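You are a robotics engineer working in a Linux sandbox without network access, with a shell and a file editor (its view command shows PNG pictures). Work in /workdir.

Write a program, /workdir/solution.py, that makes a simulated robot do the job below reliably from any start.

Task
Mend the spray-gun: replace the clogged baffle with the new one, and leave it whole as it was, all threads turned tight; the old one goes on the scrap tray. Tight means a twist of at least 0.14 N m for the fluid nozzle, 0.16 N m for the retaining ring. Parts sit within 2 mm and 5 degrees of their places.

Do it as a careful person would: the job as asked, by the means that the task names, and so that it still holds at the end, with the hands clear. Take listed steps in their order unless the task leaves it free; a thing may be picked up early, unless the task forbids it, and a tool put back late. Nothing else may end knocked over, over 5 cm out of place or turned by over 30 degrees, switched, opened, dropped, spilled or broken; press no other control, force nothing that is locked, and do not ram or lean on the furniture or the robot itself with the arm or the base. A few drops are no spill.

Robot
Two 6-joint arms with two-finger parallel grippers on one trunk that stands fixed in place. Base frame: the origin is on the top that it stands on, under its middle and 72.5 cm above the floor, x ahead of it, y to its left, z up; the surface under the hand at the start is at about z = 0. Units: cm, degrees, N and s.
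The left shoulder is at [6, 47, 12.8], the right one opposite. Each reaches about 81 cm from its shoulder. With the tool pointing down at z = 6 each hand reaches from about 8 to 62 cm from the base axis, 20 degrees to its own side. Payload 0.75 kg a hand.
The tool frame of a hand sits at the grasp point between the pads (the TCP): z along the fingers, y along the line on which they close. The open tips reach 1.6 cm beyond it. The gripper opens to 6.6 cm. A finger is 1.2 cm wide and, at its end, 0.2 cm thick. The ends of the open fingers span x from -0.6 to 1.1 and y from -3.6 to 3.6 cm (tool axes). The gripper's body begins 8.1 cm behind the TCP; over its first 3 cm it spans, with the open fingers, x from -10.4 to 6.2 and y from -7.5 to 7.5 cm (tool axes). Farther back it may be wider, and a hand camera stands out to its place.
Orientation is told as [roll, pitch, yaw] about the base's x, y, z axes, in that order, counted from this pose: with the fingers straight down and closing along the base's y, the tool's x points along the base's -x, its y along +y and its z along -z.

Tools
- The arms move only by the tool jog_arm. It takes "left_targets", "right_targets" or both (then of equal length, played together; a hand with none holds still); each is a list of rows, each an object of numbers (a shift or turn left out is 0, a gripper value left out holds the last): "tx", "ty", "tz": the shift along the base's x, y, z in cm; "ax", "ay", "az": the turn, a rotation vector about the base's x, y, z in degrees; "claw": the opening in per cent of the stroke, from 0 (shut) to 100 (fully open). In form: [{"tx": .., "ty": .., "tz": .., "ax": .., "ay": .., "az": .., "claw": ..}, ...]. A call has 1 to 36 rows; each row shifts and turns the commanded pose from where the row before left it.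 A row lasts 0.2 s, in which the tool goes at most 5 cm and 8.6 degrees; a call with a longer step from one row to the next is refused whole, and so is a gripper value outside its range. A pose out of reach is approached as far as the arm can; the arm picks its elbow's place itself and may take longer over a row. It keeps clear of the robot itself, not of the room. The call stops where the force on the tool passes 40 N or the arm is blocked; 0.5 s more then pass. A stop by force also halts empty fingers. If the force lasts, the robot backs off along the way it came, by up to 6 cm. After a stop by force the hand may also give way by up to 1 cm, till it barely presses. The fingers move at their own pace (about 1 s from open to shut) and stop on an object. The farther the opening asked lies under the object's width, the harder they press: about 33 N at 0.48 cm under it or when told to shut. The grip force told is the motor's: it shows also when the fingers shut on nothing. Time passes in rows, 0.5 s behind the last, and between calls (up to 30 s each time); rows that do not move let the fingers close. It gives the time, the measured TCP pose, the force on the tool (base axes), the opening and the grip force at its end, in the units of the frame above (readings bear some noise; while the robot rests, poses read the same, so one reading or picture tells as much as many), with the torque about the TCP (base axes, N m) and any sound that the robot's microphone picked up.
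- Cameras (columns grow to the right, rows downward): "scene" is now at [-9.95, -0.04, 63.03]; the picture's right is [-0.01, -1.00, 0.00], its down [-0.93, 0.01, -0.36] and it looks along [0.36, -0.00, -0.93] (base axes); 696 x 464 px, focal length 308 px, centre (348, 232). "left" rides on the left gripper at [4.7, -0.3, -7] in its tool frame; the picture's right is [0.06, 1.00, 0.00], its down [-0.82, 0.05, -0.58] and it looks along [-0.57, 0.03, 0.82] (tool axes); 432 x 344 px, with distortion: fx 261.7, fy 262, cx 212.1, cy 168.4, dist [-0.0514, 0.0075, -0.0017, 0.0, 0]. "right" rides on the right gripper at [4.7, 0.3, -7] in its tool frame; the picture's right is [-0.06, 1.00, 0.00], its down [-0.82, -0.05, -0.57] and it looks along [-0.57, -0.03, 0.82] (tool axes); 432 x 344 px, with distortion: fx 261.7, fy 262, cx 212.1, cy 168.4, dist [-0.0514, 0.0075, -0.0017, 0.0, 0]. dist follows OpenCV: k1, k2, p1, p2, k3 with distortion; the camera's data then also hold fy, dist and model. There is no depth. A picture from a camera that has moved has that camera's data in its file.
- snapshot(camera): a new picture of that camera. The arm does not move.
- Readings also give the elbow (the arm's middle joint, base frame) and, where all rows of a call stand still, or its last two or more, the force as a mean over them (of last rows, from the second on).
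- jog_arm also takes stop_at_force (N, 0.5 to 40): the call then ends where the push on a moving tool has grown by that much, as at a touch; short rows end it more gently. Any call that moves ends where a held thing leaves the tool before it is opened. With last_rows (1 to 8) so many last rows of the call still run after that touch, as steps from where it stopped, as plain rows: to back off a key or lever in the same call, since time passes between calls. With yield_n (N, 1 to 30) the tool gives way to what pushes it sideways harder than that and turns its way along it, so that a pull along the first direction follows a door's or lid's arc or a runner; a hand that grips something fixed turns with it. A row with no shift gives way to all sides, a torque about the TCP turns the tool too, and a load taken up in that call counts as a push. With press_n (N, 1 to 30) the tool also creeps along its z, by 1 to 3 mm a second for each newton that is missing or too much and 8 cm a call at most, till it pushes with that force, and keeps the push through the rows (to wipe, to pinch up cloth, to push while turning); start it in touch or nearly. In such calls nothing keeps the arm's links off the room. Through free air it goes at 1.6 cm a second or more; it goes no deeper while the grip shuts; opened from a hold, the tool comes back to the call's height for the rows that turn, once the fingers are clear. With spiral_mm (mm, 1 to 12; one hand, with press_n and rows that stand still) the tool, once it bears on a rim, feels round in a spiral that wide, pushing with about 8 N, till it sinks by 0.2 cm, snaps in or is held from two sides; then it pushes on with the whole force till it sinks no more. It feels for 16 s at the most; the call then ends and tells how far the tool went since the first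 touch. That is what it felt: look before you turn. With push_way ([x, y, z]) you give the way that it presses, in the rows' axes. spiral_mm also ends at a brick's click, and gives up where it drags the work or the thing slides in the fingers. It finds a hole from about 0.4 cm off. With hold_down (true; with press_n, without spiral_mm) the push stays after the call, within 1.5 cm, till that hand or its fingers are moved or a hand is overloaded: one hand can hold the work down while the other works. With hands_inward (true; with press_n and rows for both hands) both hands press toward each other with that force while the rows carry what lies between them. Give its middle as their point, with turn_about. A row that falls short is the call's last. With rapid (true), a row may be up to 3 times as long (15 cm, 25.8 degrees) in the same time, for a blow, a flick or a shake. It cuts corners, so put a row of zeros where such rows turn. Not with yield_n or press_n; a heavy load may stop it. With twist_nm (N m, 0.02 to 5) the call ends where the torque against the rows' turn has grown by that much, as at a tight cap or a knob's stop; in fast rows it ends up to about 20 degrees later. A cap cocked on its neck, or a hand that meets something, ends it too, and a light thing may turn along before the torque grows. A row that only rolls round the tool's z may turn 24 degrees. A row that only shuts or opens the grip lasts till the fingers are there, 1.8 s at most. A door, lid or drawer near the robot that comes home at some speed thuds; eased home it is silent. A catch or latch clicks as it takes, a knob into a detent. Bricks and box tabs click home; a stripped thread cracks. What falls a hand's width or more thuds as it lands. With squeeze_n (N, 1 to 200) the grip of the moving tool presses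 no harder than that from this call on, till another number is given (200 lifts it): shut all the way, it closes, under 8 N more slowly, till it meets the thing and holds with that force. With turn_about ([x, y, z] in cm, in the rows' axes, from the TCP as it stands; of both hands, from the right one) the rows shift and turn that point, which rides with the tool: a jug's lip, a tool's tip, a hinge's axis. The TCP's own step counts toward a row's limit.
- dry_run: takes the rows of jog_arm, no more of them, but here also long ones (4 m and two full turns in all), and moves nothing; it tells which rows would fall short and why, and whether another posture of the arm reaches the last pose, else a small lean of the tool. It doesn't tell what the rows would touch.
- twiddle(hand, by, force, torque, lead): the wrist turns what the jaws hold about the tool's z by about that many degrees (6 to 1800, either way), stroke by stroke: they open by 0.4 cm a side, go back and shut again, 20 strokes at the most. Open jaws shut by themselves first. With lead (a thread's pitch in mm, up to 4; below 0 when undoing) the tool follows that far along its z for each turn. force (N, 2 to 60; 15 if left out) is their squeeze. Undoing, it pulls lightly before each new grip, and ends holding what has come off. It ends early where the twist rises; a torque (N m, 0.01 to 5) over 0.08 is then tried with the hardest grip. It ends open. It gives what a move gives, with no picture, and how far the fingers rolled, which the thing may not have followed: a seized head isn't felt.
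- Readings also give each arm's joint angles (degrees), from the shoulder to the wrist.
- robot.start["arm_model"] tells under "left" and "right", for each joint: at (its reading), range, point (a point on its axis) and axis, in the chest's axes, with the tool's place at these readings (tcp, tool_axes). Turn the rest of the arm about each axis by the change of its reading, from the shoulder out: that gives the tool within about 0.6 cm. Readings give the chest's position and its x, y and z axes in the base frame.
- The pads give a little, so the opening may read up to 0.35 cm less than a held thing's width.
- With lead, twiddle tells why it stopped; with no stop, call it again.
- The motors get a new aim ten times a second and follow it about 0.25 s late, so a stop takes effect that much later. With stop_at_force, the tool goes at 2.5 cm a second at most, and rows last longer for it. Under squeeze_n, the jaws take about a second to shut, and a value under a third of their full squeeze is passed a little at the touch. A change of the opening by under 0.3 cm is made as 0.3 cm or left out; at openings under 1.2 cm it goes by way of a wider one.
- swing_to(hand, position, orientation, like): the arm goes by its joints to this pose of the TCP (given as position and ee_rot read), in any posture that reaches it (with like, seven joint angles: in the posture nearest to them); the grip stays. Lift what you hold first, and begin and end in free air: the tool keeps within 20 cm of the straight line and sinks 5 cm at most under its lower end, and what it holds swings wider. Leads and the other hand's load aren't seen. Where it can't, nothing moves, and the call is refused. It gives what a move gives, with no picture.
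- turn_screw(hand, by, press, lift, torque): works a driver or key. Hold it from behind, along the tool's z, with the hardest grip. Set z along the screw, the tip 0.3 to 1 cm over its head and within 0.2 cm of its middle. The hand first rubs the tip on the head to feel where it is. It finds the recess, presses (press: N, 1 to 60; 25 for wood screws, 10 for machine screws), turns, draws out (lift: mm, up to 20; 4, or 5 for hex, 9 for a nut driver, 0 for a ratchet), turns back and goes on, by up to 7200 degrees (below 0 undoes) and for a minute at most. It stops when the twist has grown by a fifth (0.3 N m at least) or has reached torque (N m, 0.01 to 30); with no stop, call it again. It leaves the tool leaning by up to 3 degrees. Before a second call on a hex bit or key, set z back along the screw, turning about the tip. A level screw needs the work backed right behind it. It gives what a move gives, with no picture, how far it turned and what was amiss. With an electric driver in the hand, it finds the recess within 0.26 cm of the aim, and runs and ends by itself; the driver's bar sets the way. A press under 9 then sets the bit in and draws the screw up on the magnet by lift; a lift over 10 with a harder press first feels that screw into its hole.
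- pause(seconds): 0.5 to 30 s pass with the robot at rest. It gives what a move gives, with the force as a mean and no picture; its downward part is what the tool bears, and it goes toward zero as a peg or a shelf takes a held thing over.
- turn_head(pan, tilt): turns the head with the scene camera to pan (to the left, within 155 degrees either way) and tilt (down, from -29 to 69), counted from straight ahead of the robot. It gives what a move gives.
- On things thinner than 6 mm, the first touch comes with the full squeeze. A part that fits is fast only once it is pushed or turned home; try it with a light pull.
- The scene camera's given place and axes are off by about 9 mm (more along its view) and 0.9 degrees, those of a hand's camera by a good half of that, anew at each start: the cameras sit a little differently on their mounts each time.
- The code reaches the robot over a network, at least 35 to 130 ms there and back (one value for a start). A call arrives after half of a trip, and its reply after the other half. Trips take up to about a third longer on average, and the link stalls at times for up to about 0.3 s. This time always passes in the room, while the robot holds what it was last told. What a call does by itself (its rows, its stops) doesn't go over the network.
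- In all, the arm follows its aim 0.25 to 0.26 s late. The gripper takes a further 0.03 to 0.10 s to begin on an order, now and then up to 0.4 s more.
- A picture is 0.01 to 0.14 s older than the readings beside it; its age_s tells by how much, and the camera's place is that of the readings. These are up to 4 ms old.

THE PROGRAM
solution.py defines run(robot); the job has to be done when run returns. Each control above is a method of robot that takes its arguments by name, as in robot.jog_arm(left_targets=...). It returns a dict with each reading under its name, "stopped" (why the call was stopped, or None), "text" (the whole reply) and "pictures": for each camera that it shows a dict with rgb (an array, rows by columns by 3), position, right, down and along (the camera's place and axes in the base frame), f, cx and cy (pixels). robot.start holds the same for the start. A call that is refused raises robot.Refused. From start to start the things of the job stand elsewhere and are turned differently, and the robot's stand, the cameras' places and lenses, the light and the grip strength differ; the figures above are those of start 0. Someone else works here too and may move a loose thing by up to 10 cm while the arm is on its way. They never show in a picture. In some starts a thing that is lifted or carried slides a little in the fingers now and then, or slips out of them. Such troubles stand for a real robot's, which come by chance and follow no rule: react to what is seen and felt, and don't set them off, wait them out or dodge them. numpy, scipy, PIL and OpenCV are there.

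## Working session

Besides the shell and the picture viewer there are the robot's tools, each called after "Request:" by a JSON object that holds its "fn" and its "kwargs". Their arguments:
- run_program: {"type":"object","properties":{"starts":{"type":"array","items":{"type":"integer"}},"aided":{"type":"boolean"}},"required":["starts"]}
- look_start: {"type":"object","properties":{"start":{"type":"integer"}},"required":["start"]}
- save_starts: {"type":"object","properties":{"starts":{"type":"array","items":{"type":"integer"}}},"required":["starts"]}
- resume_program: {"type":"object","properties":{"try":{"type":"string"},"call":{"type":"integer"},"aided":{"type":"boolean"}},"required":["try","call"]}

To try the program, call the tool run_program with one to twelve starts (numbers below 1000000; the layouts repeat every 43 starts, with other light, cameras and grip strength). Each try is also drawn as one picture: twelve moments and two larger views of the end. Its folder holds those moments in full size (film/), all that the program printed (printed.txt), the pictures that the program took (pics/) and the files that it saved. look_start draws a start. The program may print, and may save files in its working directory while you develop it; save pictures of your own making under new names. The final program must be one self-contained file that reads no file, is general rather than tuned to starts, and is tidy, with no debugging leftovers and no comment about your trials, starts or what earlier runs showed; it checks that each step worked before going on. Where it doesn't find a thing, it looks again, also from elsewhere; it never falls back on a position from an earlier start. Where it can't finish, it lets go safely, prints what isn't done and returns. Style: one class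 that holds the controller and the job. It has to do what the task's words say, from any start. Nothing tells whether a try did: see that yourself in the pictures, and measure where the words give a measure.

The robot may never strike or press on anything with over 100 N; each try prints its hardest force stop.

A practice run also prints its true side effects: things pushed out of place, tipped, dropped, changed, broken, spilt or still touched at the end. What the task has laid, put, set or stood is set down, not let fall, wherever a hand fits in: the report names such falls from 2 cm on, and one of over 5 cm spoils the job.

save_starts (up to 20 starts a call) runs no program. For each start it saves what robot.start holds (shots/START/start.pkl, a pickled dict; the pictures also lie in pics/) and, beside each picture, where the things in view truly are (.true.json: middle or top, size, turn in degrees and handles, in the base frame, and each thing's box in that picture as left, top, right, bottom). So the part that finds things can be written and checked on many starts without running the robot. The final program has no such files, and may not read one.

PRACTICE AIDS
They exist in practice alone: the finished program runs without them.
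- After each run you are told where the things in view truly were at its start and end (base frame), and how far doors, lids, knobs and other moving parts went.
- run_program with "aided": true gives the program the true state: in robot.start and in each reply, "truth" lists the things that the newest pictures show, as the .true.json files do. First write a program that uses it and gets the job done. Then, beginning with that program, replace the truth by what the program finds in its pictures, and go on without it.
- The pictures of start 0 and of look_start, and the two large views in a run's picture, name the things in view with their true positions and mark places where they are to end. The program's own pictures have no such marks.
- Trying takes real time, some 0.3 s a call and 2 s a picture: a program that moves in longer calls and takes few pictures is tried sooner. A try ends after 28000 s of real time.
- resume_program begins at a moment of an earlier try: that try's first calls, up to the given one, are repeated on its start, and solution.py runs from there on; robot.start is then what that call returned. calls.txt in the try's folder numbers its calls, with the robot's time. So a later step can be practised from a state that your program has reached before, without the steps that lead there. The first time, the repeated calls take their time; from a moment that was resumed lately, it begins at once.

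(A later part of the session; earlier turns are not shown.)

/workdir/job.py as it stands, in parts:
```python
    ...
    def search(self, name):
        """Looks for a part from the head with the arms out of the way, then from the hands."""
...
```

Request:
{"fn": "run_program", "kwargs": {"starts": [0,1,2,3,4,5,6,7,8,12,13,19], "aided": true}}

```text
start 0: the program ran to its end; ended at 902 s after 618 calls; force stops 0; side effects: none; picture: runs/016_start0/film.png
truly, at the start (base frame, cm): new baffle middle [7.1, 25.7, 0.6], turned 157.0 degrees; air cap middle [12.0, 9.0, 15.3], turned -90.0 degrees; retaining ring middle [12.0, 9.0, 12.7], turned -90.0 degrees; scrap tray middle [20.8, -19.5, 1.4], turned -122.0 degrees; leaflet middle [38.8, 17.1, 13.3], turned -84.0 degrees
truly, at the end (base frame, cm): air cap middle [12.0, 9.0, 15.3], turned -90.0 degrees; fluid nozzle middle [12.0, 9.0, 14.8], turned 107.0 degrees; retaining ring middle [12.0, 9.0, 12.7], turned 105.0 degrees; clogged baffle middle [21.8, -17.6, 1.0], turned -107.0 degrees; scrap tray middle [20.8, -19.5, 1.4], turned -122.0 degrees; leaflet middle [38.8, 17.1, 13.3], turned -84.0 degrees
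done

start 1: the program ran to its end; ended at 965 s after 638 calls; force stops 0; side effects: none; picture: runs/016_start1/film.png
truly, at the start (base frame, cm): new baffle middle [21.4, -4.4, 0.6], turned -42.0 degrees; air cap middle [12.0, 4.0, 15.3], turned -90.0 degrees; retaining ring middle [12.0, 4.0, 12.7], turned -90.0 degrees; scrap tray middle [4.2, -21.0, 1.4], turned -138.0 degrees; leaflet middle [40.6, -0.7, 13.3], turned -85.0 degrees
truly, at the end (base frame, cm): air cap middle [12.0, 3.9, 15.3], turned -89.0 degrees; fluid nozzle middle [12.0, 4.0, 14.8], turned 97.0 degrees; retaining ring middle [12.0, 4.0, 12.7], turned 87.0 degrees; clogged baffle middle [4.2, -21.1, 1.0], turned -110.0 degrees; scrap tray middle [4.2, -21.0, 1.4], turned -138.0 degrees
done

start 2: the program ran to its end; ended at 1115 s after 701 calls; force stops 0; side effects: none; picture: runs/016_start2/film.png
truly, at the start (base frame, cm): new baffle middle [3.4, 28.2, 0.6], turned -171.0 degrees; air cap middle [12.0, 9.0, 15.3], turned -90.0 degrees; retaining ring middle [12.0, 9.0, 12.7], turned -90.0 degrees; scrap tray middle [4.9, -14.2, 1.4], turned 151.0 degrees; leaflet middle [34.1, 2.0, 13.3], turned -103.0 degrees
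truly, at the end (base frame, cm): air cap middle [12.0, 9.0, 15.3], turned -90.0 degrees; fluid nozzle middle [12.0, 9.0, 14.8], turned 122.0 degrees; retaining ring middle [12.0, 9.0, 12.7], turned 102.0 degrees; clogged baffle middle [5.5, -13.7, 2.1], turned -170.0 degrees; scrap tray middle [4.9, -14.2, 1.4], turned 151.0 degrees
error 235 the clogged baffle isn't between the fingers
error 625 the clogged baffle wasn't found
error 663 the clogged baffle wasn't found
error 701 the clogged baffle wasn't found
failed 701 the clogged baffle wasn't found

start 3: the program ran to its end; ended at 876 s after 611 calls; force stops 0; side effects: none; picture: runs/016_start3/film.png
truly, at the start (base frame, cm): new baffle middle [18.0, 19.1, 0.6], turned -115.0 degrees; air cap middle [12.0, 9.0, 15.3], turned -90.0 degrees; fluid nozzle middle [12.0, 9.0, 14.8], turned -90.0 degrees; retaining ring middle [12.0, 9.0, 12.7], turned -90.0 degrees; scrap tray middle [13.4, -15.5, 1.4], turned -32.0 degrees; leaflet middle [43.2, 5.2, 13.3], turned -83.0 degrees
truly, at the end (base frame, cm): air cap middle [12.0, 9.0, 15.3], turned -90.0 degrees; fluid nozzle middle [12.0, 9.0, 14.9], turned 124.0 degrees; retaining ring middle [12.0, 9.0, 12.7], turned 104.0 degrees; clogged baffle middle [13.3, -15.5, 1.0], turned -108.0 degrees; scrap tray middle [13.4, -15.5, 1.4], turned -32.0 degrees
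done

start 4: the program ran to its end; ended at 927 s after 668 calls; force stops 0; side effects: none; picture: runs/016_start4/film.png
truly, at the start (base frame, cm): new baffle middle [15.2, 19.6, 0.6], turned 141.0 degrees; air cap middle [22.0, 9.0, 15.3], turned -90.0 degrees; retaining ring middle [22.0, 9.0, 12.7], turned -90.0 degrees; scrap tray middle [23.4, -20.7, 1.4], turned -59.0 degrees; leaflet middle [51.1, -2.6, 13.3], turned -102.0 degrees
truly, at the end (base frame, cm): air cap middle [22.0, 9.0, 15.3], turned -90.0 degrees; fluid nozzle middle [22.0, 9.0, 14.8], turned 122.0 degrees; retaining ring middle [22.0, 9.0, 12.7], turned 105.0 degrees; clogged baffle middle [23.3, -20.7, 1.0], turned -106.0 degrees; scrap tray middle [23.4, -20.7, 1.4], turned -59.0 degrees
done

start 5: the program ran to its end; ended at 1247 s after 768 calls; force stops 0; side effects: none; picture: runs/016_start5/film.png
truly, at the start (base frame, cm): new baffle middle [25.4, 15.9, 0.6], turned -89.0 degrees; air cap middle [12.0, 9.0, 15.3], turned -90.0 degrees; retaining ring middle [12.0, 9.0, 12.7], turned -90.0 degrees; scrap tray middle [9.7, -19.0, 1.4], turned 95.0 degrees; leaflet middle [43.5, 10.2, 13.3], turned -76.0 degrees
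truly, at the end (base frame, cm): air cap middle [12.0, 9.0, 15.3], turned -91.0 degrees; fluid nozzle middle [12.0, 9.0, 14.8], turned 99.0 degrees; retaining ring middle [12.0, 9.0, 12.7], turned 104.0 degrees; clogged baffle middle [9.7, -19.1, 1.0], turned -106.0 degrees; scrap tray middle [9.7, -19.0, 1.4], turned 95.0 degrees; leaflet middle [43.5, 10.2, 13.3], turned -76.0 degrees
done

start 6: the program ran to its end; ended at 1000 s after 697 calls; force stops 0; side effects: none; picture: runs/016_start6/film.png
truly, at the start (base frame, cm): new baffle middle [26.8, 19.7, 0.6], turned 67.0 degrees; air cap middle [27.0, 4.0, 15.3], turned -90.0 degrees; fluid nozzle middle [27.0, 4.0, 14.8], turned -90.0 degrees; retaining ring middle [27.0, 4.0, 12.7], turned -90.0 degrees; scrap tray middle [14.2, -15.5, 1.4], turned 65.0 degrees; leaflet middle [48.7, -8.3, 13.3], turned -83.0 degrees
truly, at the end (base frame, cm): air cap middle [27.1, 4.0, 15.3], turned -89.0 degrees; fluid nozzle middle [27.0, 4.0, 14.8], turned 121.0 degrees; retaining ring middle [27.0, 4.0, 12.7], turned 104.0 degrees; clogged baffle middle [14.6, -14.3, 1.0], turned -109.0 degrees; scrap tray middle [14.2, -15.5, 1.4], turned 65.0 degrees
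done

start 7: the simulator could not run this start; take another

start 8: the program ran to its end; ended at 933 s after 627 calls; force stops 0; side effects: none; picture: runs/016_start8/film.png
truly, at the start (base frame, cm): new baffle middle [3.1, 12.7, 0.6], turned 98.0 degrees; air cap middle [12.0, 9.0, 15.3], turned -90.0 degrees; retaining ring middle [12.0, 9.0, 12.7], turned -90.0 degrees; scrap tray middle [15.3, -22.5, 1.4], turned 34.0 degrees; leaflet middle [33.9, 17.1, 13.3], turned -69.0 degrees
truly, at the end (base frame, cm): air cap middle [12.0, 9.0, 15.3], turned 90.0 degrees; fluid nozzle middle [12.0, 9.0, 14.9], turned 67.0 degrees; retaining ring middle [12.0, 9.0, 12.7], turned 90.0 degrees; clogged baffle middle [15.0, -22.6, 1.0], turned -108.0 degrees; scrap tray middle [15.3, -22.5, 1.4], turned 34.0 degrees; leaflet middle [33.9, 17.1, 13.3], turned -69.0 degrees
done

start 12: the program ran to its end; ended at 916 s after 631 calls; force stops 0; side effects: none; picture: runs/016_start12/film.png
truly, at the start (base frame, cm): new baffle middle [30.0, 23.5, 0.6], turned 52.0 degrees; air cap middle [27.0, 9.0, 15.3], turned -90.0 degrees; fluid nozzle middle [27.0, 9.0, 14.8], turned -90.0 degrees; retaining ring middle [27.0, 9.0, 12.7], turned -90.0 degrees; scrap tray middle [32.1, -15.6, 1.4], turned -40.0 degrees; leaflet middle [62.0, 15.2, 13.3], turned -93.0 degrees
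truly, at the end (base frame, cm): air cap middle [27.0, 9.0, 15.3], turned -88.0 degrees; fluid nozzle middle [27.0, 9.0, 14.8], turned 108.0 degrees; retaining ring middle [27.0, 9.0, 12.7], turned 107.0 degrees; clogged baffle middle [32.2, -15.5, 1.0], turned -110.0 degrees; scrap tray middle [32.1, -15.6, 1.4], turned -40.0 degrees
done

start 13: the program ran to its end; ended at 981 s after 678 calls; force stops 0; side effects: none; picture: runs/016_start13/film.png
truly, at the start (base frame, cm): new baffle middle [23.1, 16.9, 0.6], turned 180.0 degrees; air cap middle [22.0, 4.0, 15.3], turned -90.0 degrees; retaining ring middle [22.0, 4.0, 12.7], turned -90.0 degrees; scrap tray middle [10.9, -20.6, 1.4], turned 144.0 degrees; leaflet middle [45.2, -3.0, 13.3], turned -95.0 degrees
truly, at the end (base frame, cm): air cap middle [22.0, 4.0, 15.3], turned -89.0 degrees; fluid nozzle middle [22.0, 4.0, 14.8], turned 108.0 degrees; retaining ring middle [22.0, 4.0, 12.7], turned 89.0 degrees; clogged baffle middle [10.8, -20.7, 1.0], turned -109.0 degrees; scrap tray middle [10.9, -20.6, 1.4], turned 144.0 degrees
done

start 19: the program ran to its end; ended at 889 s after 614 calls; force stops 0; side effects: none; picture: runs/016_start19/film.png
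truly, at the start (base frame, cm): new baffle middle [12.0, 22.0, 0.6], turned -32.0 degrees; air cap middle [12.0, 9.0, 15.3], turned -90.0 degrees; retaining ring middle [12.0, 9.0, 12.7], turned -90.0 degrees; scrap tray middle [8.8, -23.6, 1.4], turned 160.0 degrees; leaflet middle [33.2, 7.2, 13.3], turned -78.0 degrees
truly, at the end (base frame, cm): air cap middle [12.0, 9.0, 15.3], turned -89.0 degrees; fluid nozzle middle [12.0, 9.0, 14.8], turned 109.0 degrees; retaining ring middle [12.0, 9.0, 12.7], turned 105.0 degrees; clogged baffle middle [8.6, -23.7, 1.0], turned -108.0 degrees; scrap tray middle [8.8, -23.6, 1.4], turned 160.0 degrees; leaflet middle [33.2, 7.2, 13.3], turned -78.0 degrees
done
```

```bash
cd /workdir; awk '/take_off_baffle/{f=1} f' runs/016_start2/log.txt | head -60 | cut -c1-220; grep -h "MOVED\|ERROR\|heard" runs/016_*/log.txt | cut -c1-200
```

```text
 208  347.3  > take_off_baffle
 209  351.3    travel [12.96 34.87 30.  ] -> None p [12.73 34.64 29.89] zax [0.08 0.03] yaw -0.1 F [-3.6, -0.1, -5.2] Tz 0.03 gap 4.48 0.1
 209  351.3    > calibrate [((0, -15, 26), 80, 5), ((0, -10, 22), 80, 15)]
 210  355.4      travel [  0. -15.  26.] -> None p [  0.15 -14.91  24.97] zax [0.47 3.17] yaw 79.8 F [-1.0, -6.5, -4.5] Tz -0.04 gap 6.61 0.2
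 211  355.4      sight 36 True [0.7] change [ 0.28  0.52  0.11  0.09 -2.08 -3.14] at [  0.44 -14.39  25.08]
 212  357.6      travel [  0. -10.  22.] -> None p [-0.07 -9.88 22.  ] zax [ 2.44 14.58] yaw 80.2 F [0.2, 0.8, 3.0] Tz -0.01 gap 6.61 0.1
 213  357.6      sight 37 True [0.7] change [-0.16 -0.04 -0.06 -0.01  0.31  0.11] at [-0.23 -9.92 21.94]
 213  357.6    > calibrate [((0, -5, 21), 80, 18)]
 214  359.4      travel [ 0. -5. 21.] -> None p [-0.12 -5.14 20.52] zax [ 3.15 17.11] yaw 80.0 F [-1.1, -8.6, -3.0] Tz 0.02 gap 6.61 0.0
 215  359.4      sight 38 True [0.64] change [ 0.    0.17  0.04 -0.25  0.22  0.04] at [-0.12 -4.98 20.56]
 215  359.4    > take_off clogged baffle 80 18
 216  361.3      travel [-0.03 -0.16 20.  ] 4.9 -> None p [-0.11 -0.25 19.88] zax [ 3.04 17.16] yaw 80.1 F [-0.6, -10.9, -3.1] Tz 0.01 gap 4.9 0.2
 217  361.3      sight 39 True [0.63] change [ 0.03  0.13 -0.16 -0.22  0.14  0.1 ] at [-0.08 -0.12 19.71]
 219  363.1      sight 40 True [0.62] change [-0.02  0.02 -0.06  0.05  0.14  0.26] at [-0.05  0.11 16.  ]
 220  365.3      sink_to [-0.03 -0.16 14.21] -> None p [-0.08 -0.2  13.9 ] zax [ 2.99 17.38] yaw 80.1 F [2.1, 11.5, 1.5] Tz -0.02 gap 4.9 0.0
 224  368.5      trim True 4 [ 0.08 -0.03  0.07  0.04  0.03 -0.19]
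 226  370.5      close_on clogged baffle [ 0.   0.  11.8] -> None p [ 0.04 -0.21 14.23] zax [ 2.92 17.39] yaw 79.8 F [-0.6, 1.2, 0.3] Tz 0.01 gap 3.19 32.6
 229  374.9      hold 41 clogged baffle [0.76, 0.79] in hand [ 0.33 -0.02  2.58] ax [-17.98   0.1 ] gap 3.19 est [ 0.13  0.3  18.97] yaw 1.1 true [0.1 0.1] 19.10 yaw -90.0 tilt 0
 229  374.9  > scrap
 229  374.9    > survey
 230  374.9      find_tray True [0.38, 0.78]
 230  374.9      locate 42 scene new baffle [0.88] [-8.87 19.25  0.  ] true [-8.6 19.2] 0.00 yaw -171.0 tilt 0
 230  374.9      locate 42 scene air cap [0.63] [-14.1    9.07  -0.23] true [-13.8   9.4] 0.00 yaw -90.0 tilt 0
 230  374.9      locate 42 scene fluid nozzle [0.79] [-22.02  12.26  -0.13] true [-21.7  12.3] 0.00 yaw 112.0 tilt 0
 231  379.9    travel [ -7.3  -23.8   12.73] -> None p [ -7.47 -23.66  13.56] zax [ 8.53 16.44] yaw 60.4 F [-0.4, 0.9, 2.6] Tz -0.04 gap 3.16 33.0
 232  379.9    hold 43 clogged baffle [0.62, 0.71] in hand [ 0.44 -0.03  2.84] ax [-21.29   0.51] gap 3.16 est [ -7.23 -23.22  10.74] yaw -17.9 true [ -7.5 -23.4] 10.80 yaw -106.0 tilt 3
 232  379.9    find_tray True [0.57, 0.88]
 232  379.9    > set_down [ -6.92 -23.24   0.26] 60
 233  379.9      hold 44 clogged baffle [0.7, 0.7] in hand [ 0.44 -0.03  2.84] ax [-21.29   0.5 ] gap 3.16 est [ -7.23 -23.22  10.74] yaw -18.0 true [ -7.5 -23.4] 10.70 yaw -106.0 tilt 3
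 234  384.2      ! jog_arm {'stopped': 'stopped in row 4 (right hand): the held thing left the tool; the commanded pose is now the measured one'}
 235  384.2  !! ERROR the clogged baffle isn't between the fingers
Traceback (most recent call last):
  File "solution.py", line 1270, in run
    if not J.next_step(): break
           ~~~~~~~~~~~^^
  File "solution.py", line 1161, in next_step
    self.scrap(right)
    ~~~~~~~~~~^^^^^^^
  File "solution.py", line 1252, in f
    try: r = getattr(SprayGunJob, name)(self, *a, **k)
             ~~~~~~~~~~~~~~~~~~~~~~~~~~^^^^^^^^^^^^^^^
  File "solution.py", line 1027, in scrap
    self.set_down(arm, self.tray[:3, 3] + (0, 0, 0.4), 60)
    ~~~~~~~~~~~~~^^^^^^^^^^^^^^^^^^^^^^^^^^^^^^^^^^^^^^^^^
  File "solution.py", line 1252, in f
    try: r = getattr(SprayGunJob, name)(self, *a, **k)
             ~~~~~~~~~~~~~~~~~~~~~~~~~~^^^^^^^^^^^^^^^
  File "solution.py", line 911, in set_down
    self.check_hold(arm)
    ~~~~~~~~~~~~~~~^^^^^
  File "solution.py", line 1231, in check_hold
    self.scores = []; r = super().check_hold(arm); P = self.tool(arm) @ arm.hold
                          ~~~~~~~~~~~~~~~~~~^^^^^
  File "solution.py", line 539, in check_hold
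    self.check_grip(arm)
    ~~~~~~~~~~~~~~~^^^^^
  File "solution.py", line 556, in check_grip
    raise RuntimeError("the %s isn't between the fingers" % arm.held)
RuntimeError: the clogged baffle isn't between the fingers

 235  384.2  !! ERROR the clogged baffle isn't between the fingers
 625  962.3  !! ERROR the clogged baffle wasn't found
 663 1038.4  !! ERROR the clogged baffle wasn't found
 701 1114.5  !! ERROR the clogged baffle wasn't found
 341  499.2    !! MOVED fluid nozzle [-9.9, 15.4, 1.1] [-14.9, 13.2, 1.1] 0
```

```bash
cd /workdir; for r in runs/016_*; do echo $r; grep -h "centre\|cap_turn\|placed.*False" $r/log.txt | cut -c1-170; grep -c " dip " $r/log.txt;  awk '/pick_up retaining ring/{f=1} f' $r/log.txt | grep "lower.*True" | cut -c1-120; done
```

```text
runs/016_start0
 119  192.8    centre [0.75] [ 0.    0.12 -0.06]
 300  445.7  placed new baffle False 0 true [0.1 0. ] 11.80 yaw -180.0 tilt 1 | cap true [-14.1  10.2] 0.00 yaw -90.0 tilt 0
 346  490.1  placed seal ring False 0 true [0. 0.] 13.00 yaw -77.0 tilt 0 | cap true [-14.1  10.2] 0.00 yaw -90.0 tilt 0
 441  631.1  placed fluid nozzle False 0 true [0. 0.] 13.80 yaw 108.0 tilt 0 | cap true [-14.1  10.2] 0.00 yaw -90.0 tilt 0
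 490  708.8  placed air cap False 0 true [-0.1  0. ] 13.80 yaw -90.0 tilt 0 | cap true [-0.1  0. ] 13.80 yaw -90.0 tilt 0
 573  826.3      cap_turn 89 1.8 [0.65, 0.66, 0.77, 0.79, 0.79, 0.64, 0.62] true [0. 0.] 13.80 yaw -90.0 tilt 0
 610  884.7  placed retaining ring False -8 true [0. 0.] 10.80 yaw 105.0 tilt 0 | cap true [0. 0.] 13.80 yaw -90.0 tilt 0
 617  896.8    cap_turn 92 1.0 [0.62, 0.63, 0.78, 0.79, 0.79, 0.62, 0.61] true [0. 0.] 13.80 yaw -90.0 tilt 0
4
 537  757.1    lower [-0.02 -0.18 13.49] -> True p [ 0.   -0.17 14.04] zax [-0.05 -1.74] yaw -90.0 F [0.2, 0.5, 14.3] Tz
runs/016_start1
 121  202.3    centre [0.72] [-0.02  0.11 -0.03]
 304  468.6  placed new baffle False 0 true [0. 0.] 11.80 yaw 45.0 tilt 0 | cap true [-9.9 13.1] 0.00 yaw -90.0 tilt 0
 350  515.0  placed seal ring False 0 true [0.1 0. ] 13.00 yaw -90.0 tilt 0 | cap true [-9.9 13.1] 0.00 yaw -90.0 tilt 0
 455  675.0  placed fluid nozzle False -11 true [0. 0.] 13.80 yaw 97.0 tilt 0 | cap true [-9.9 13.1] 0.00 yaw -90.0 tilt 0
 503  757.6  placed air cap False 0 true [0.1 0. ] 13.80 yaw -90.0 tilt 1 | cap true [0.1 0. ] 13.80 yaw -90.0 tilt 1
 587  880.9      cap_turn 87 0.6 [0.61, 0.65, 0.82, 0.82, 0.81, 0.61, 0.61] true [ 0.  -0.1] 13.80 yaw -89.0 tilt 0
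 630  947.3  placed retaining ring False -21 true [0. 0.] 10.80 yaw 87.0 tilt 0 | cap true [ 0.  -0.1] 13.80 yaw -89.0 tilt 0
 637  959.1    cap_turn 90 1.3 [0.62, 0.64, 0.79, 0.81, 0.8, 0.61, 0.59] true [ 0.  -0.1] 13.80 yaw -89.0 tilt 0
4
 552  810.3    lower [-0.01 -0.3  13.33] -> True p [-0.07 -0.31 13.86] zax [ 0.13 -0.15] yaw -90.0 F [-0.4, -0.6, 14.5] 
runs/016_start12
 128  203.8    centre [0.66] [ 0.    0.14 -0.05]
 306  453.1  placed new baffle False 0 true [0. 0.] 11.80 yaw 45.0 tilt 0 | cap true [-10.1  12.1] 0.00 yaw -89.0 tilt 0
 343  490.7  placed seal ring False 0 true [ 0.  -0.1] 13.00 yaw -89.0 tilt 0 | cap true [-10.1  12.1] 0.00 yaw -89.0 tilt 0
 445  637.5  placed fluid nozzle False 0 true [0. 0.] 13.80 yaw 108.0 tilt 0 | cap true [-10.1  12.1] 0.00 yaw -89.0 tilt 0
 495  686.9  placed air cap False 0 true [ 0.  -0.1] 13.80 yaw -89.0 tilt 1 | cap true [ 0.  -0.1] 13.80 yaw -89.0 tilt 1
 580  835.6      cap_turn 87 2.1 [0.6, 0.62, 0.78, 0.79, 0.78, 0.63, 0.6] true [0. 0.] 13.80 yaw -88.0 tilt 0
 623  898.9  placed retaining ring False -8 true [0. 0.] 10.80 yaw 107.0 tilt 0 | cap true [0. 0.] 13.80 yaw -88.0 tilt 0
 630  910.6    cap_turn 90 2.7 [0.63, 0.63, 0.8, 0.8, 0.8, 0.62, 0.63] true [0. 0.] 13.80 yaw -88.0 tilt 0
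4
 543  765.8    lower [-0.01 -0.35 13.35] -> True p [-0.04 -0.33 13.91] zax [ 0.27 -0.39] yaw -89.9 F [1.2, -0.1, 13.5] T
runs/016_start13
 124  206.0    centre [0.71] [-0.02  0.11 -0.02]
 301  462.3  placed new baffle False 0 true [0. 0.] 11.80 yaw 45.0 tilt 1 | cap true [ 9.9 20.2] 0.00 yaw -87.0 tilt 0
 359  517.5  placed seal ring False 0 true [0. 0.] 13.00 yaw -90.0 tilt 0 | cap true [ 9.9 20.2] 0.00 yaw -87.0 tilt 0
 466  672.5  placed fluid nozzle False 0 true [0. 0.] 13.80 yaw 108.0 tilt 0 | cap true [ 9.9 20.2] 0.00 yaw -87.0 tilt 0
 515  751.9  placed air cap False 0 true [ 0.  -0.1] 13.80 yaw -90.0 tilt 0 | cap true [ 0.  -0.1] 13.80 yaw -90.0 tilt 0
 612  881.6      cap_turn 89 -2.8 [0.6, 0.63, 0.77, 0.77, 0.76, 0.62, 0.59] true [0. 0.] 13.80 yaw -91.0 tilt 0
 627  898.8      cap_turn 91 1.7 [0.6, 0.64, 0.76, 0.77, 0.76, 0.62, 0.59] true [0. 0.] 13.80 yaw -89.0 tilt 0
 670  963.9  placed retaining ring False -21 true [0. 0.] 10.80 yaw 88.0 tilt 0 | cap true [0. 0.] 13.80 yaw -89.0 tilt 0
 677  975.8    cap_turn 94 1.1 [0.65, 0.65, 0.79, 0.79, 0.79, 0.61, 0.59] true [0. 0.] 13.80 yaw -89.0 tilt 0
6
 575  811.3    lower [-0.01  0.04 13.35] -> True p [-0.02  0.01 13.83] zax [0.43 0.37] yaw -90.1 F [1.4, -6.5, 14.1] Tz 
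runs/016_start19
 122  194.5    centre [0.69] [-0.01  0.1   0.  ]
 288  431.9  placed new baffle False 0 true [ 0.  -0.1] 11.80 yaw 0.0 tilt 0 | cap true [-20.  16.] 0.00 yaw -90.0 tilt 0
 336  478.4  placed seal ring False 0 true [0. 0.] 13.00 yaw -132.0 tilt 0 | cap true [-20.  16.] 0.00 yaw -90.0 tilt 0
 440  623.4  placed fluid nozzle False 3 true [0. 0.] 13.80 yaw 109.0 tilt 0 | cap true [-20.  16.] 0.00 yaw -90.0 tilt 0
 483  666.4  placed air cap False 0 true [ 0.1 -0.1] 13.80 yaw -90.0 tilt 0 | cap true [ 0.1 -0.1] 13.80 yaw -90.0 tilt 0
 568  813.0      cap_turn 87 0.4 [0.64, 0.66, 0.79, 0.79, 0.79, 0.65, 0.63] true [0. 0.] 13.80 yaw -89.0 tilt 0
 606  871.4  placed retaining ring False -8 true [0. 0.] 10.80 yaw 105.0 tilt 0 | cap true [0. 0.] 13.80 yaw -89.0 tilt 0
 613  883.1    cap_turn 90 0.1 [0.63, 0.65, 0.81, 0.81, 0.81, 0.62, 0.61] true [0. 0.] 13.80 yaw -89.0 tilt 0
4
 534  747.0    lower [ 0.   -0.03 13.21] -> True p [-0.02 -0.03 13.82] zax [-0.13  0.4 ] yaw -90.0 F [0.3, 0.0, 14.9] Tz
runs/016_start2
 117  196.6    centre [0.69] [-0.    0.11  0.05]
 287  442.3  placed new baffle False 0 true [ 0.  -0.1] 11.80 yaw -179.0 tilt 1 | cap true [-13.8   9.4] 0.00 yaw -90.0 tilt 0
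 324  479.3  placed seal ring False 0 true [0. 0.] 13.00 yaw -105.0 tilt 1 | cap true [-13.8   9.4] 0.00 yaw -90.0 tilt 0
 413  620.3  placed fluid nozzle False 16 true [0. 0.] 13.80 yaw 122.0 tilt 0 | cap true [-13.8   9.4] 0.00 yaw -90.0 tilt 0
 449  658.5  placed air cap False 0 true [0. 0.] 13.80 yaw -90.0 tilt 0 | cap true [0. 0.] 13.80 yaw -90.0 tilt 0
 542  815.9      cap_turn 86 -0.8 [0.64, 0.68, 0.8, 0.8, 0.8, 0.64, 0.62] true [0. 0.] 13.80 yaw -90.0 tilt 0
 583  878.0  placed retaining ring False -8 true [0. 0.] 10.80 yaw 102.0 tilt 0 | cap true [0. 0.] 13.80 yaw -90.0 tilt 0
4
 506  746.2    lower [-0.   -0.29 13.25] -> True p [-0.   -0.26 13.77] zax [ 0.34 -0.39] yaw -90.1 F [-0.2, 2.3, 11.8] T
runs/016_start3
 121  192.1    centre [0.74] [-0.    0.11 -0.04]
 305  439.3  placed new baffle False 0 true [0. 0.] 11.80 yaw -135.0 tilt 0 | cap true [13.9 -0.2] 0.00 yaw -90.0 tilt 0
 342  478.1  placed seal ring False 0 true [0. 0.] 13.00 yaw -104.0 tilt 0 | cap true [13.9 -0.2] 0.00 yaw -90.0 tilt 0
 434  611.6  placed fluid nozzle False 19 true [0. 0.] 13.80 yaw 124.0 tilt 0 | cap true [13.9 -0.2] 0.00 yaw -90.0 tilt 0
 472  648.9  placed air cap False 0 true [0. 0.] 13.80 yaw -90.0 tilt 0 | cap true [0. 0.] 13.80 yaw -90.0 tilt 0
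 566  801.4      cap_turn 88 0.9 [0.66, 0.66, 0.8, 0.79, 0.8, 0.61, 0.6] true [0. 0.] 13.80 yaw -90.0 tilt 0
 603  859.2  placed retaining ring False -8 true [0. 0.] 10.80 yaw 104.0 tilt 0 | cap true [0. 0.] 13.80 yaw -90.0 tilt 0
 610  870.7    cap_turn 91 -0.3 [0.6, 0.64, 0.78, 0.78, 0.77, 0.6, 0.6] true [0. 0.] 13.80 yaw -90.0 tilt 0
5
 531  735.0    lower [-0.   -0.13 13.25] -> True p [ 0.05 -0.12 13.78] zax [-0.42 -0.04] yaw -90.0 F [1.5, 0.7, 17.1] Tz
runs/016_start4
 118  191.3    centre [0.79] [-0.01  0.12 -0.  ]
 302  445.0  placed new baffle False 0 true [0.  0.1] 11.80 yaw -90.0 tilt 1 | cap true [14.  -0.7] 0.00 yaw -92.0 tilt 0
 345  486.6  placed seal ring False 0 true [0. 0.] 13.00 yaw -103.0 tilt 0 | cap true [14.  -0.7] 0.00 yaw -92.0 tilt 0
 455  635.1  placed fluid nozzle False 14 true [0. 0.] 13.80 yaw 122.0 tilt 0 | cap true [14.  -0.7] 0.00 yaw -92.0 tilt 0
 503  679.6  placed air cap False 0 true [0.1 0. ] 13.80 yaw -90.0 tilt 0 | cap true [0.1 0. ] 13.80 yaw -90.0 tilt 0
 622  852.0      cap_turn 89 0.0 [0.63, 0.66, 0.81, 0.81, 0.81, 0.63, 0.63] true [0. 0.] 13.80 yaw -90.0 tilt 0
 660  910.2  placed retaining ring False -8 true [0. 0.] 10.80 yaw 105.0 tilt 0 | cap true [0. 0.] 13.80 yaw -90.0 tilt 0
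 667  921.7    cap_turn 92 -1.0 [0.64, 0.67, 0.81, 0.81, 0.81, 0.61, 0.6] true [0. 0.] 13.80 yaw -90.0 tilt 0
5
 552  757.2    lower [-0.01 -0.16 13.2 ] -> True p [-0.   -0.23 14.73] zax [ 0.6  -0.44] yaw -90.2 F [-1.3, -3.3, 15.7] 
 586  784.5    lower [-0.03 -0.13 13.2 ] -> True p [-0.01 -0.11 13.81] zax [ 0.32 -0.02] yaw -90.1 F [-1.6, 5.5, 10.8] T
runs/016_start5
 125  199.4    centre [0.72] [0.01 0.11 0.03]
 456  823.3  placed new baffle False 0 true [0. 0.] 11.80 yaw -44.0 tilt 1 | cap true [14.  -3.9] 0.00 yaw -90.0 tilt 0
 492  859.2  placed seal ring False 0 true [0.1 0. ] 13.00 yaw -90.0 tilt 0 | cap true [14.  -3.9] 0.00 yaw -90.0 tilt 0
 591 1004.6  placed fluid nozzle False -8 true [0. 0.] 13.80 yaw 99.0 tilt 0 | cap true [14.  -3.9] 0.00 yaw -90.0 tilt 0
 637 1052.4  placed air cap False 0 true [0. 0.] 13.80 yaw -89.0 tilt 2 | cap true [0. 0.] 13.80 yaw -89.0 tilt 2
 722 1169.2      cap_turn 164 -0.3 [0.64, 0.64, 0.8, 0.8, 0.8, 0.64, 0.62] true [0. 0.] 13.80 yaw -91.0 tilt 0
 760 1228.8  placed retaining ring False -8 true [0. 0.] 10.80 yaw 104.0 tilt 0 | cap true [0. 0.] 13.80 yaw -91.0 tilt 0
 767 1240.9    cap_turn 167 -0.8 [0.63, 0.64, 0.78, 0.78, 0.78, 0.63, 0.63] true [0. 0.] 13.80 yaw -91.0 tilt 0
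5
 684 1099.6    lower [-0.01 -0.37 13.17] -> True p [-0.03 -0.35 13.77] zax [0.07 0.14] yaw -90.0 F [0.0, 0.3, 17.0] Tz -
runs/016_start6
 122  198.8    centre [0.64] [-0.02  0.09 -0.05]
 325  469.2  placed new baffle False 0 true [0. 0.] 11.80 yaw 135.0 tilt 1 | cap true [-13.9   4.5] 0.00 yaw -90.0 tilt 0
 366  510.4  placed seal ring False 0 true [0.1 0. ] 13.00 yaw -90.0 tilt 0 | cap true [-13.9   4.5] 0.00 yaw -90.0 tilt 0
 458  648.6  placed fluid nozzle False 14 true [0. 0.] 13.80 yaw 121.0 tilt 0 | cap true [-13.9   4.5] 0.00 yaw -90.0 tilt 0
 511  698.3  placed air cap False 0 true [-0.1  0.1] 13.80 yaw -89.0 tilt 1 | cap true [-0.1  0.1] 13.80 yaw -89.0 tilt 1
 632  903.7      cap_turn 89 2.9 [0.53, 0.58, 0.67, 0.67, 0.67, 0.57, 0.54] true [ 0.  -0.1] 13.80 yaw -87.0 tilt 0
 648  921.5      cap_turn 91 0.4 [0.53, 0.57, 0.71, 0.71, 0.71, 0.57, 0.54] true [0.1 0. ] 13.80 yaw -89.0 tilt 0
 689  982.4  placed retaining ring False -11 true [0. 0.] 10.80 yaw 104.0 tilt 0 | cap true [0.1 0. ] 13.80 yaw -89.0 tilt 0
 696  994.2    cap_turn 94 0.4 [0.54, 0.59, 0.71, 0.72, 0.72, 0.57, 0.53] true [0.1 0. ] 13.80 yaw -89.0 tilt 0
5
 559  804.4    lower [-0.02 -0.13 13.3 ] -> True p [-0.03 -0.26 14.69] zax [ 0.62 -0.73] yaw -90.2 F [1.9, -5.9, 12.7] T
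 594  833.4    lower [-0.04 -0.1  13.3 ] -> True p [-0.05 -0.19 13.79] zax [ 0.62 -0.84] yaw -90.1 F [4.2, -8.6, 12.3] T
runs/016_start7
 121  193.9    centre [0.65] [-0.01  0.09 -0.05]
 312  456.4  placed new baffle False 0 true [0.  0.1] 11.80 yaw 90.0 tilt 0 | cap true [ 8.3 13. ] 0.00 yaw -90.0 tilt 0
 349  494.4  placed seal ring False 0 true [0.1 0. ] 13.00 yaw -90.0 tilt 0 | cap true [ 8.3 13. ] 0.00 yaw -90.0 tilt 0
 436  629.1  placed fluid nozzle False 3 true [0. 0.] 13.80 yaw 109.0 tilt 0 | cap true [ 8.3 13. ] 0.00 yaw -90.0 tilt 0
4
runs/016_start8
 118  194.9    centre [0.68] [ 0.01  0.09 -0.  ]
 285  442.3  placed new baffle False 0 true [ 0.  -0.1] 11.80 yaw -179.0 tilt 1 | cap true [ 2.2 16.1] 0.00 yaw -45.0 tilt 0
 334  488.2  placed seal ring False 0 true [0. 0.] 13.00 yaw -105.0 tilt 0 | cap true [ 2.2 16.1] 0.00 yaw -45.0 tilt 0
 436  644.2  placed fluid nozzle False 5 true [0. 0.] 13.80 yaw 67.0 tilt 0 | cap true [ 2.2 16.1] 0.00 yaw -45.0 tilt 0
 475  686.7  placed air cap False 0 true [0. 0.] 13.80 yaw 92.0 tilt 0 | cap true [0. 0.] 13.80 yaw 92.0 tilt 0
 560  836.0      cap_turn 91 3.1 [0.6, 0.63, 0.76, 0.76, 0.77, 0.63, 0.61] true [0. 0.] 13.80 yaw 92.0 tilt 0
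 574  851.8      cap_turn 93 -0.0 [0.6, 0.64, 0.79, 0.79, 0.79, 0.64, 0.61] true [0. 0.] 13.80 yaw 90.0 tilt 0
 619  916.4  placed retaining ring False -18 true [0. 0.] 10.80 yaw 90.0 tilt 0 | cap true [0. 0.] 13.80 yaw 90.0 tilt 0
 626  927.6    cap_turn 96 0.3 [0.61, 0.64, 0.81, 0.81, 0.81, 0.64, 0.61] true [0. 0.] 13.80 yaw 90.0 tilt 0
4
 523  768.1    lower [ 0.   -0.29 13.34] -> True p [ 0.04 -0.32 13.83] zax [-0.27 -0.04] yaw -90.0 F [2.4, 0.4, 11.9] Tz
```

```bash
cd /workdir; tail -8 runs/016_start7/log.txt | cut -c1-200; ls runs/016_start7; awk '/pick_up new baffle/{f=1} f' runs/016_start5/log.txt | grep -v "find_tray\|scene [acfrs]" | head -40 | cut -c1-200
cat > t15.py <<'E'
import re,sys,glob,numpy as np
for f in sorted(sum([glob.glob('runs/%s*/log.txt'%p) for p in sys.argv[1:]],[])):
    last=None
    for l in open(f):
        if 'close_on' in l or 'let_go' in l: last=None
        m=re.search(r'hold \d+ (.*?) \[(.*?)\] in hand \[(.*?)\] ax \[(.*?)\] gap (\S+)',l)
        if m:
            h=np.array(m.group(3).split()+m.group(4).split(),float)
            if last is not None and (np.abs(h-last)[:3].max()>.12 or np.abs(h-last)[3:].max()>2.2): print(f[5:-8],l[:12],m.group(1),m.group(2),last,'->',h,m.group(5))
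            last=h
        if 'left the tool' in l or 'MOVED' in l: print(f[5:-8],l.strip()[:150])
E
python3 t15.py 014 015 016
```

```text
 445  641.5    sink_to [ 8.   12.92  3.06] -> None p [ 7.9  12.96  3.06] zax [ 0.1  -0.35] yaw -90.1 F [0.8, -1.3, 3.8] Tz -0.02 gap 4.86 0.0
 446  641.5    locate 77 left air cap [0.54] [ 8.   13.08 -0.21] true [ 8.3 13. ] 0.00 yaw -90.0 tilt 0
 448  643.5    trim True 2 [ 0.07 -0.08  0.05 -0.35 -0.2  -0.04]
 451  645.8    lower [ 8.   12.86  2.49] -> False p [ 7.98 12.84  2.48] zax [-0.07  0.07] yaw -90.0 F [-0.9, 1.5, -0.1] Tz 0.01 gap 4.86 0.1
 453  647.7    close_on air cap [ 8.   13.08 -0.21] -> None p [ 7.96 12.84  2.49] zax [-0.17 -0.02] yaw -90.0 F [-1.5, 0.5, 0.7] Tz 0.02 gap 2.89 32.9
 455  649.5    hold 78 air cap [0.59, 0.6] in hand [0.22 0.   2.77] ax [ 0.89 -0.21] gap 2.89 est [ 7.88 13.13  4.73] yaw 0.6 true [ 8.2 13.1] 5.00 yaw -90.0 tilt 0
 456  651.6  > put_on
 457  654.9    travel [ 0.01 -0.26 21.5 ] -> None p [ 0.18 -0.38 21.2 ] zax [-0.37  0.98] yaw -89.7 F [-0.8, 6.7, -3.1] Tz -0.03 gap 2.89 33.2
log.txt
pics
printed.txt
solution.py
 405  773.3  > pick_up new baffle
 405  773.3    best_grasp new baffle [13.42  6.85  0.  ] -> (-105, 0) p [13.43 34.64 29.86] zax [-0.72  0.09] yaw 0.1 F [0.5, -0.2, 1.0] Tz 0.03 gap 4.48 0.0
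 406  778.8    travel [13.36  6.64 10.  ] 5.2 -> None p [13.42  6.79  9.81] zax [ 0.05 -0.02] yaw -104.5 F [-3.4, 6.0, -0.7] Tz -0.01 gap 5.18 0.1
 407  778.8    locate 124 left new baffle [0.87] [13.36  6.88 -0.13] true [13.4  6.9] 0.00 yaw -89.0 tilt 0
 409  780.8    locate 125 left new baffle [0.67] [13.4   6.9  -0.08] true [13.4  6.9] 0.00 yaw -89.0 tilt 0
 410  782.7    sink_to [13.34  6.69  2.47] -> None p [13.22  6.69  2.56] zax [-0.1  -0.02] yaw -105.1 F [0.4, -0.5, 3.5] Tz 0.0 gap 5.18 0.1
 411  782.7    locate 126 left new baffle [0.67] [13.39  6.88 -0.07] true [13.4  6.9] 0.00 yaw -89.0 tilt 0
 416  787.0    trim True 5 [-0.01 -0.02  0.06 -0.41  0.19  0.1 ]
 419  789.3    lower [13.33  6.67  1.93] -> False p [13.27  6.7   1.96] zax [0.02 0.04] yaw -104.8 F [0.7, -1.1, 1.9] Tz 0.01 gap 5.18 0.0
 421  791.2    close_on new baffle [13.39  6.88 -0.07] -> None p [13.22  6.66  1.96] zax [-0.25 -0.2 ] yaw -105.0 F [0.1, -0.9, -0.2] Tz -0.02 gap 3.19 33.4
 423  793.0    hold 127 new baffle [0.56, 0.58] in hand [ 0.17 -0.01  2.03] ax [1.08 0.31] gap 3.19 est [13.12  6.98  4.73] yaw 0.1 true [13.2  7. ] 4.80 yaw -89.0 tilt 0
 424  795.5  > put_on
 425  799.0    travel [ 0.11 -0.18 21.5 ] -> None p [ 0.2  -0.2  21.53] zax [-0.39  1.12] yaw -60.4 F [-1.0, 6.7, -3.8] Tz -0.01 gap 3.19 32.6
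 426  799.0    hold 128 new baffle [0.48, 0.48] in hand [ 0.18 -0.01  2.02] ax [1.16 0.48] gap 3.19 est [ 0.1  -0.   19.52] yaw 44.3 true [ 0.1 -0.1] 19.50 yaw -45.0 tilt 1
 428  801.3    hold 129 new baffle [0.56, 0.56] in hand [ 0.18 -0.01  2.03] ax [1.11 0.63] gap 3.19 est [-0.1  -0.16 16.27] yaw 44.8 true [-0.1 -0.2] 16.30 yaw -44.0 tilt 1
 429  803.4    sink_to [ 0.1  -0.19 17.12] -> None p [-0.   -0.23 17.11] zax [-0.01  1.23] yaw -60.0 F [-1.3, -2.1, 2.5] Tz 0.02 gap 3.19 33.3
 430  803.4    hold 130 new baffle [0.58, 0.58] in hand [ 0.17 -0.01  2.04] ax [1.06 0.7 ] gap 3.19 est [-0.1  -0.04 15.08] yaw 44.7 true [-0.1  0. ] 15.10 yaw -45.0 tilt 1
 440  811.9    trim True 10 [ 0.02 -0.03 -0.   -0.55  0.36  0.11]
 441  812.8    dip 0.4 -> None p [ 0.1  -0.17 16.42] zax [-0.37  1.6 ] yaw -59.6 F [-1.2, 3.1, -0.9] Tz -0.01 gap 3.19 33.2
 455  823.3    lower [ 0.08 -0.16 13.23] -> True p [ 0.08 -0.22 13.81] zax [0.13 0.97] yaw -59.8 F [-0.9, -0.6, 9.5] Tz 0.07 gap 3.19 32.7
 456  823.3  placed new baffle False 0 true [0. 0.] 11.80 yaw -44.0 tilt 1 | cap true [14.  -3.9] 0.00 yaw -90.0 tilt 0
 458  825.1  let_go  -> None p [ 0.13 -0.22 13.81] zax [-0.01  1.01] yaw -59.8 F [0.6, -0.4, -0.3] Tz -0.02 gap 4.78 0.1
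 459  827.5  > survey
 460  827.5  > pick_up seal ring
 460  827.5    best_grasp seal ring [-10.01  16.95  -0.09] -> (-90, 0) p [ 0.15 -0.25 21.29] zax [0.07 1.28] yaw -59.7 F [0.1, -0.6, -4.5] Tz 0.02 gap 4.78 0.0
 461  831.5    travel [-10.01  16.73   9.81] 4.9 -> None p [-9.96 16.76 10.25] zax [-0.24 -0.51] yaw -89.7 F [0.5, -0.6, 3.7] Tz -0.03 gap 4.78 0.1
 462  831.5    locate 132 left seal ring [0.8] [-9.99 16.96 -0.14] true [-10.  17.] 0.00 yaw -90.0 tilt 0
 464  833.5    locate 133 left seal ring [0.85] [-10.01  16.95  -0.07] true [-10.  17.] 0.00 yaw -90.0 tilt 0
 465  834.7    sink_to [-10.01  16.73   2.38] -> None p [-10.    16.77   2.37] zax [ 0.06 -0.09] yaw -90.2 F [-1.0, 0.0, 3.2] Tz 0.03 gap 4.78 0.0
 466  834.7    locate 134 left seal ring [0.87] [-9.99 16.94 -0.06] true [-10.  17.] 0.00 yaw -90.0 tilt 0
 467  835.7    trim True 1 [-0.    0.07 -0.08  0.12 -0.15  0.06]
 469  837.2    lower [-9.99 16.72  1.84] -> False p [-10.    16.65   1.84] zax [ 0.05 -0.18] yaw -89.8 F [-0.3, -0.9, 3.9] Tz -0.02 gap 4.78 0.0
 471  839.1    close_on seal ring [-9.99 16.94 -0.06] -> None p [-9.94 16.65  1.82] zax [-0.04 -0.29] yaw -89.6 F [-0.2, 0.6, -0.4] Tz 0.04 gap 2.97 33.1
 473  840.9    hold 135 seal ring [0.88, 0.9] in hand [ 0.29 -0.01  1.9 ] ax [0.09 0.14] gap 2.97 est [-9.94 17.04  5.01] yaw -0.3 true [-9.9 17.1] 5.10 yaw -90.0 tilt 0
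 474  843.1  > put_on
 475  846.6    travel [ 0.   -0.29 21.5 ] -> None p [-0.07 -0.41 21.23] zax [0.18 0.85] yaw -90.1 F [-1.8, 6.5, -3.2] Tz -0.01 gap 2.97 33.0
 476  846.6    hold 136 seal ring [0.83, 0.83] in hand [ 0.33 -0.01  1.86] ax [-0.1  0.2] gap 2.97 est [-0.07 -0.06 19.38] yaw 1.3 true [-0.1 -0.1] 19.40 yaw -90.0 tilt 1
 478  848.4    hold 137 seal ring [0.78, 0.78] in hand [ 0.32 -0.01  1.86] ax [-0.17  0.19] gap 2.97 est [ 0.03 -0.05 16.21] yaw -0.0 true [ 0.  -0.1] 16.20 yaw -90.0 tilt 0
 479  850.4    sink_to [ 0.   -0.32 16.96] -> None p [ 0.09 -0.4  17.01] zax [ 0.19 -0.35] yaw -90.0 F [1.2, 0.0, 2.7] Tz -0.02 gap 2.97 33.2
 480  850.4    hold 138 seal ring [0.82, 0.82] in hand [ 0.3  -0.    1.89] ax [-0.32  0.14] gap 2.97 est [ 0.09 -0.11 15.12] yaw -0.2 true [ 0.1 -0.1] 15.20 yaw -90.0 tilt 0
014_start2   62  134.8  retaining ring 0.89, 0.89 [0.17 0.   2.15 0.65 0.58] -> [ 0.28 -0.    2.53 -2.86  0.2 ] 4.54
014_start3   88  160.7  air cap 0.58, 0.6 [ 0.15 -0.    2.39  1.01  0.1 ] -> [0.07 0.02 2.58 1.92 0.02] 2.88
014_start4  148  275.7  fluid nozzle 0.35, 0.72 [ 0.01  0.01  1.8  -0.4  -0.15] -> [-1.00e-01  1.00e-02  1.64e+00  1.22e+01 -2.00e-02] 1.95
014_start6  173  309.7  seal ring 0.84, 0.89 [ 0.1   0.    1.92 -0.38 -0.02] -> [-0.01  0.01  2.08 -0.19 -0.05] 2.98
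015_start12  202  336.2  seal ring 0.8, 0.89 [ 0.04 -0.    1.91  0.23  0.09] -> [-0.06 -0.02  2.01  4.15  0.74] 2.98
015_start13  212  350.9  seal ring 0.9, 0.92 [ 0.03 -0.01  1.93 -0.56  0.09] -> [-0.07  0.01  2.07 -0.34  0.12] 2.97
015_start13  361  525.0  fluid nozzle 0.62, 0.63 [ 0.19  0.01  1.94 -0.29  0.14] -> [ 0.24  0.01  2.07 -0.66  0.17] 1.96
015_start13 736  864.3  ! jog_arm {'stopped': 'stopped in row 24 (left hand): the held thing left the tool; the commanded pose is now the measured one'}
015_start19  105  175.5  air cap 0.64, 0.64 [ 0.11 -0.01  2.31  1.08  0.1 ] -> [-0.02  0.01  2.46  1.67 -0.11] 2.89
015_start2   72  140.0  retaining ring 0.89, 0.89 [ 0.12 -0.01  2.31  0.83  0.06] -> [ 0.16 -0.    2.43 -0.34  0.07] 4.54
015_start3   73  138.0  retaining ring 0.87, 0.87 [ 0.18  0.    2.38  0.99 -0.19] -> [ 0.24  0.01  2.61 -0.9  -0.05] 4.55
015_start3  101  169.3  air cap 0.6, 0.62 [ 0.07 -0.    2.31  0.32  0.11] -> [ 0.05 -0.    2.53  0.52  0.37] 2.88
015_start3  167  285.1  fluid nozzle 0.45, 0.53 [ 0.06  0.01  1.87 -0.11  0.06] -> [ 0.08  0.01  2.   -0.55  0.09] 1.95
015_start3  196  317.9  seal ring 0.89, 0.9 [ 0.1   0.01  1.93  0.12 -0.31] -> [-0.    0.01  2.08  0.11 -0.31] 2.98
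015_start3 305  438.9    !! MOVED seal ring [24.3, 27.8, 0.4] [24.9, 22.4, 0.4] 0
015_start3  531  714.0  retaining ring 0.63, 0.63 [0.19 0.   2.56 0.65 0.11] -> [ 0.24  0.01  2.87 -1.33 -0.03] 4.55
015_start3 914 1044.7  ! jog_arm {'stopped': 'stopped in row 4 (left hand): the held thing left the tool; the commanded pose is now the measured one'}
015_start3 RuntimeError: the arm was stopped: stopped in row 4 (left hand): the held thing left the tool; the commanded pose is now the measured one
015_start4  178  294.9  fluid nozzle 0.43, 0.57 [ 0.17  0.    2.07 -0.55  0.28] -> [ 0.11  0.    2.31 -6.35  0.21] 1.95
015_start4 520  701.3      !! MOVED air cap [36.1, 8.0, 9.1] [25.6, 45.6, 30.6] 2
015_start4 523  706.3      !! MOVED air cap [25.6, 45.6, 30.7] [26.0, 45.7, 29.7] 0
015_start6  199  331.1  seal ring 0.86, 0.9 [ 0.09 -0.    1.84 -0.36  0.04] -> [-0.01  0.    1.97 -0.23  0.04] 2.98
016_start0   71  138.6  retaining ring 0.86, 0.87 [ 0.15  0.02  2.36  0.6  -0.33] -> [ 0.26  0.02  2.7  -2.82 -0.07] 4.54
016_start0  510  733.8  retaining ring 0.64, 0.65 [ 0.19  0.02  2.29  0.34 -0.1 ] -> [ 0.26  0.03  2.68 -1.51 -0.17] 4.54
016_start1  201  344.7  seal ring 0.86, 0.88 [ 0.31 -0.02  1.85 -0.05  0.09] -> [0.23 0.01 1.98 0.17 0.09] 2.98
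016_start19  107  178.7  air cap 0.63, 0.64 [ 0.21 -0.01  2.59  0.69  0.14] -> [0.08 0.02 2.71 1.57 0.03] 2.89
016_start19  170  295.0  fluid nozzle 0.56, 0.59 [ 0.2  -0.01  1.81  0.08 -0.01] -> [ 0.22  0.    2.08 -0.03 -0.  ] 1.95
016_start19  464  651.9  air cap 0.59, 0.6 [ 0.2   0.03  2.68  1.54 -0.42] -> [ 0.35  0.    2.5   0.64 -0.34] 2.89
016_start2  168  301.9  fluid nozzle 0.64, 0.64 [ 0.26  0.01  1.92 -0.26  0.14] -> [ 0.26  0.01  2.04 -0.27  0.12] 1.96
016_start2  232  379.9  clogged baffle 0.62, 0.71 [  0.33  -0.02   2.58 -17.98   0.1 ] -> [  0.44  -0.03   2.84 -21.29   0.51] 3.16
016_start2 234  384.2      ! jog_arm {'stopped': 'stopped in row 4 (right hand): the held thing left the tool; the commanded pose is now the measured one'}
016_start3  103  173.8  air cap 0.62, 0.63 [ 0.12 -0.02  2.61 -0.06  0.2 ] -> [0.01 0.01 2.74 0.77 0.19] 2.9
016_start3  197  323.8  seal ring 0.87, 0.91 [ 0.16  0.    1.89 -0.09 -0.3 ] -> [ 0.04  0.    2.03  0.08 -0.31] 2.98
016_start3  456  636.3  air cap 0.53, 0.55 [ 0.17  0.02  2.61  1.62 -0.3 ] -> [ 0.3  -0.    2.5   0.71 -0.17] 2.88
016_start4   74  140.6  retaining ring 0.92, 0.91 [ 0.24  0.01  2.38  0.63 -0.15] -> [ 0.31  0.01  2.77 -1.6  -0.11] 4.54
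016_start5  109  183.1  air cap 0.63, 0.63 [ 0.25 -0.01  2.44  0.16  0.38] -> [ 0.12 -0.01  2.55  0.95  0.06] 2.89
016_start6  205  339.5  seal ring 0.82, 0.9 [ 0.01 -0.01  1.92 -0.33 -0.14] -> [-0.11  0.01  2.09 -0.13 -0.17] 2.98
016_start7  104  175.7  air cap 0.55, 0.57 [ 0.28 -0.01  2.66 -0.76  0.01] -> [0.13 0.01 2.76 0.81 0.01] 2.89
016_start7  194  325.8  seal ring 0.78, 0.83 [ 0.26 -0.01  1.91 -0.11  0.03] -> [ 0.16 -0.01  2.05  0.17 -0.04] 2.98
016_start8  193  328.1  seal ring 0.77, 0.86 [ 0.19 -0.01  1.98 -0.64 -0.08] -> [ 0.04 -0.02  2.13  3.64  0.67] 2.97
016_start8  260  420.6  new baffle 0.6, 0.61 [-0.06 -0.    2.09 15.35 -0.53] -> [ 9.000e-02 -1.000e-02  1.910e+00  1.593e+01 -9.000e-02] 3.25
016_start8 341  499.2    !! MOVED fluid nozzle [-9.9, 15.4, 1.1] [-14.9, 13.2, 1.1] 0
```

View /workdir/runs/016_start2/film.png

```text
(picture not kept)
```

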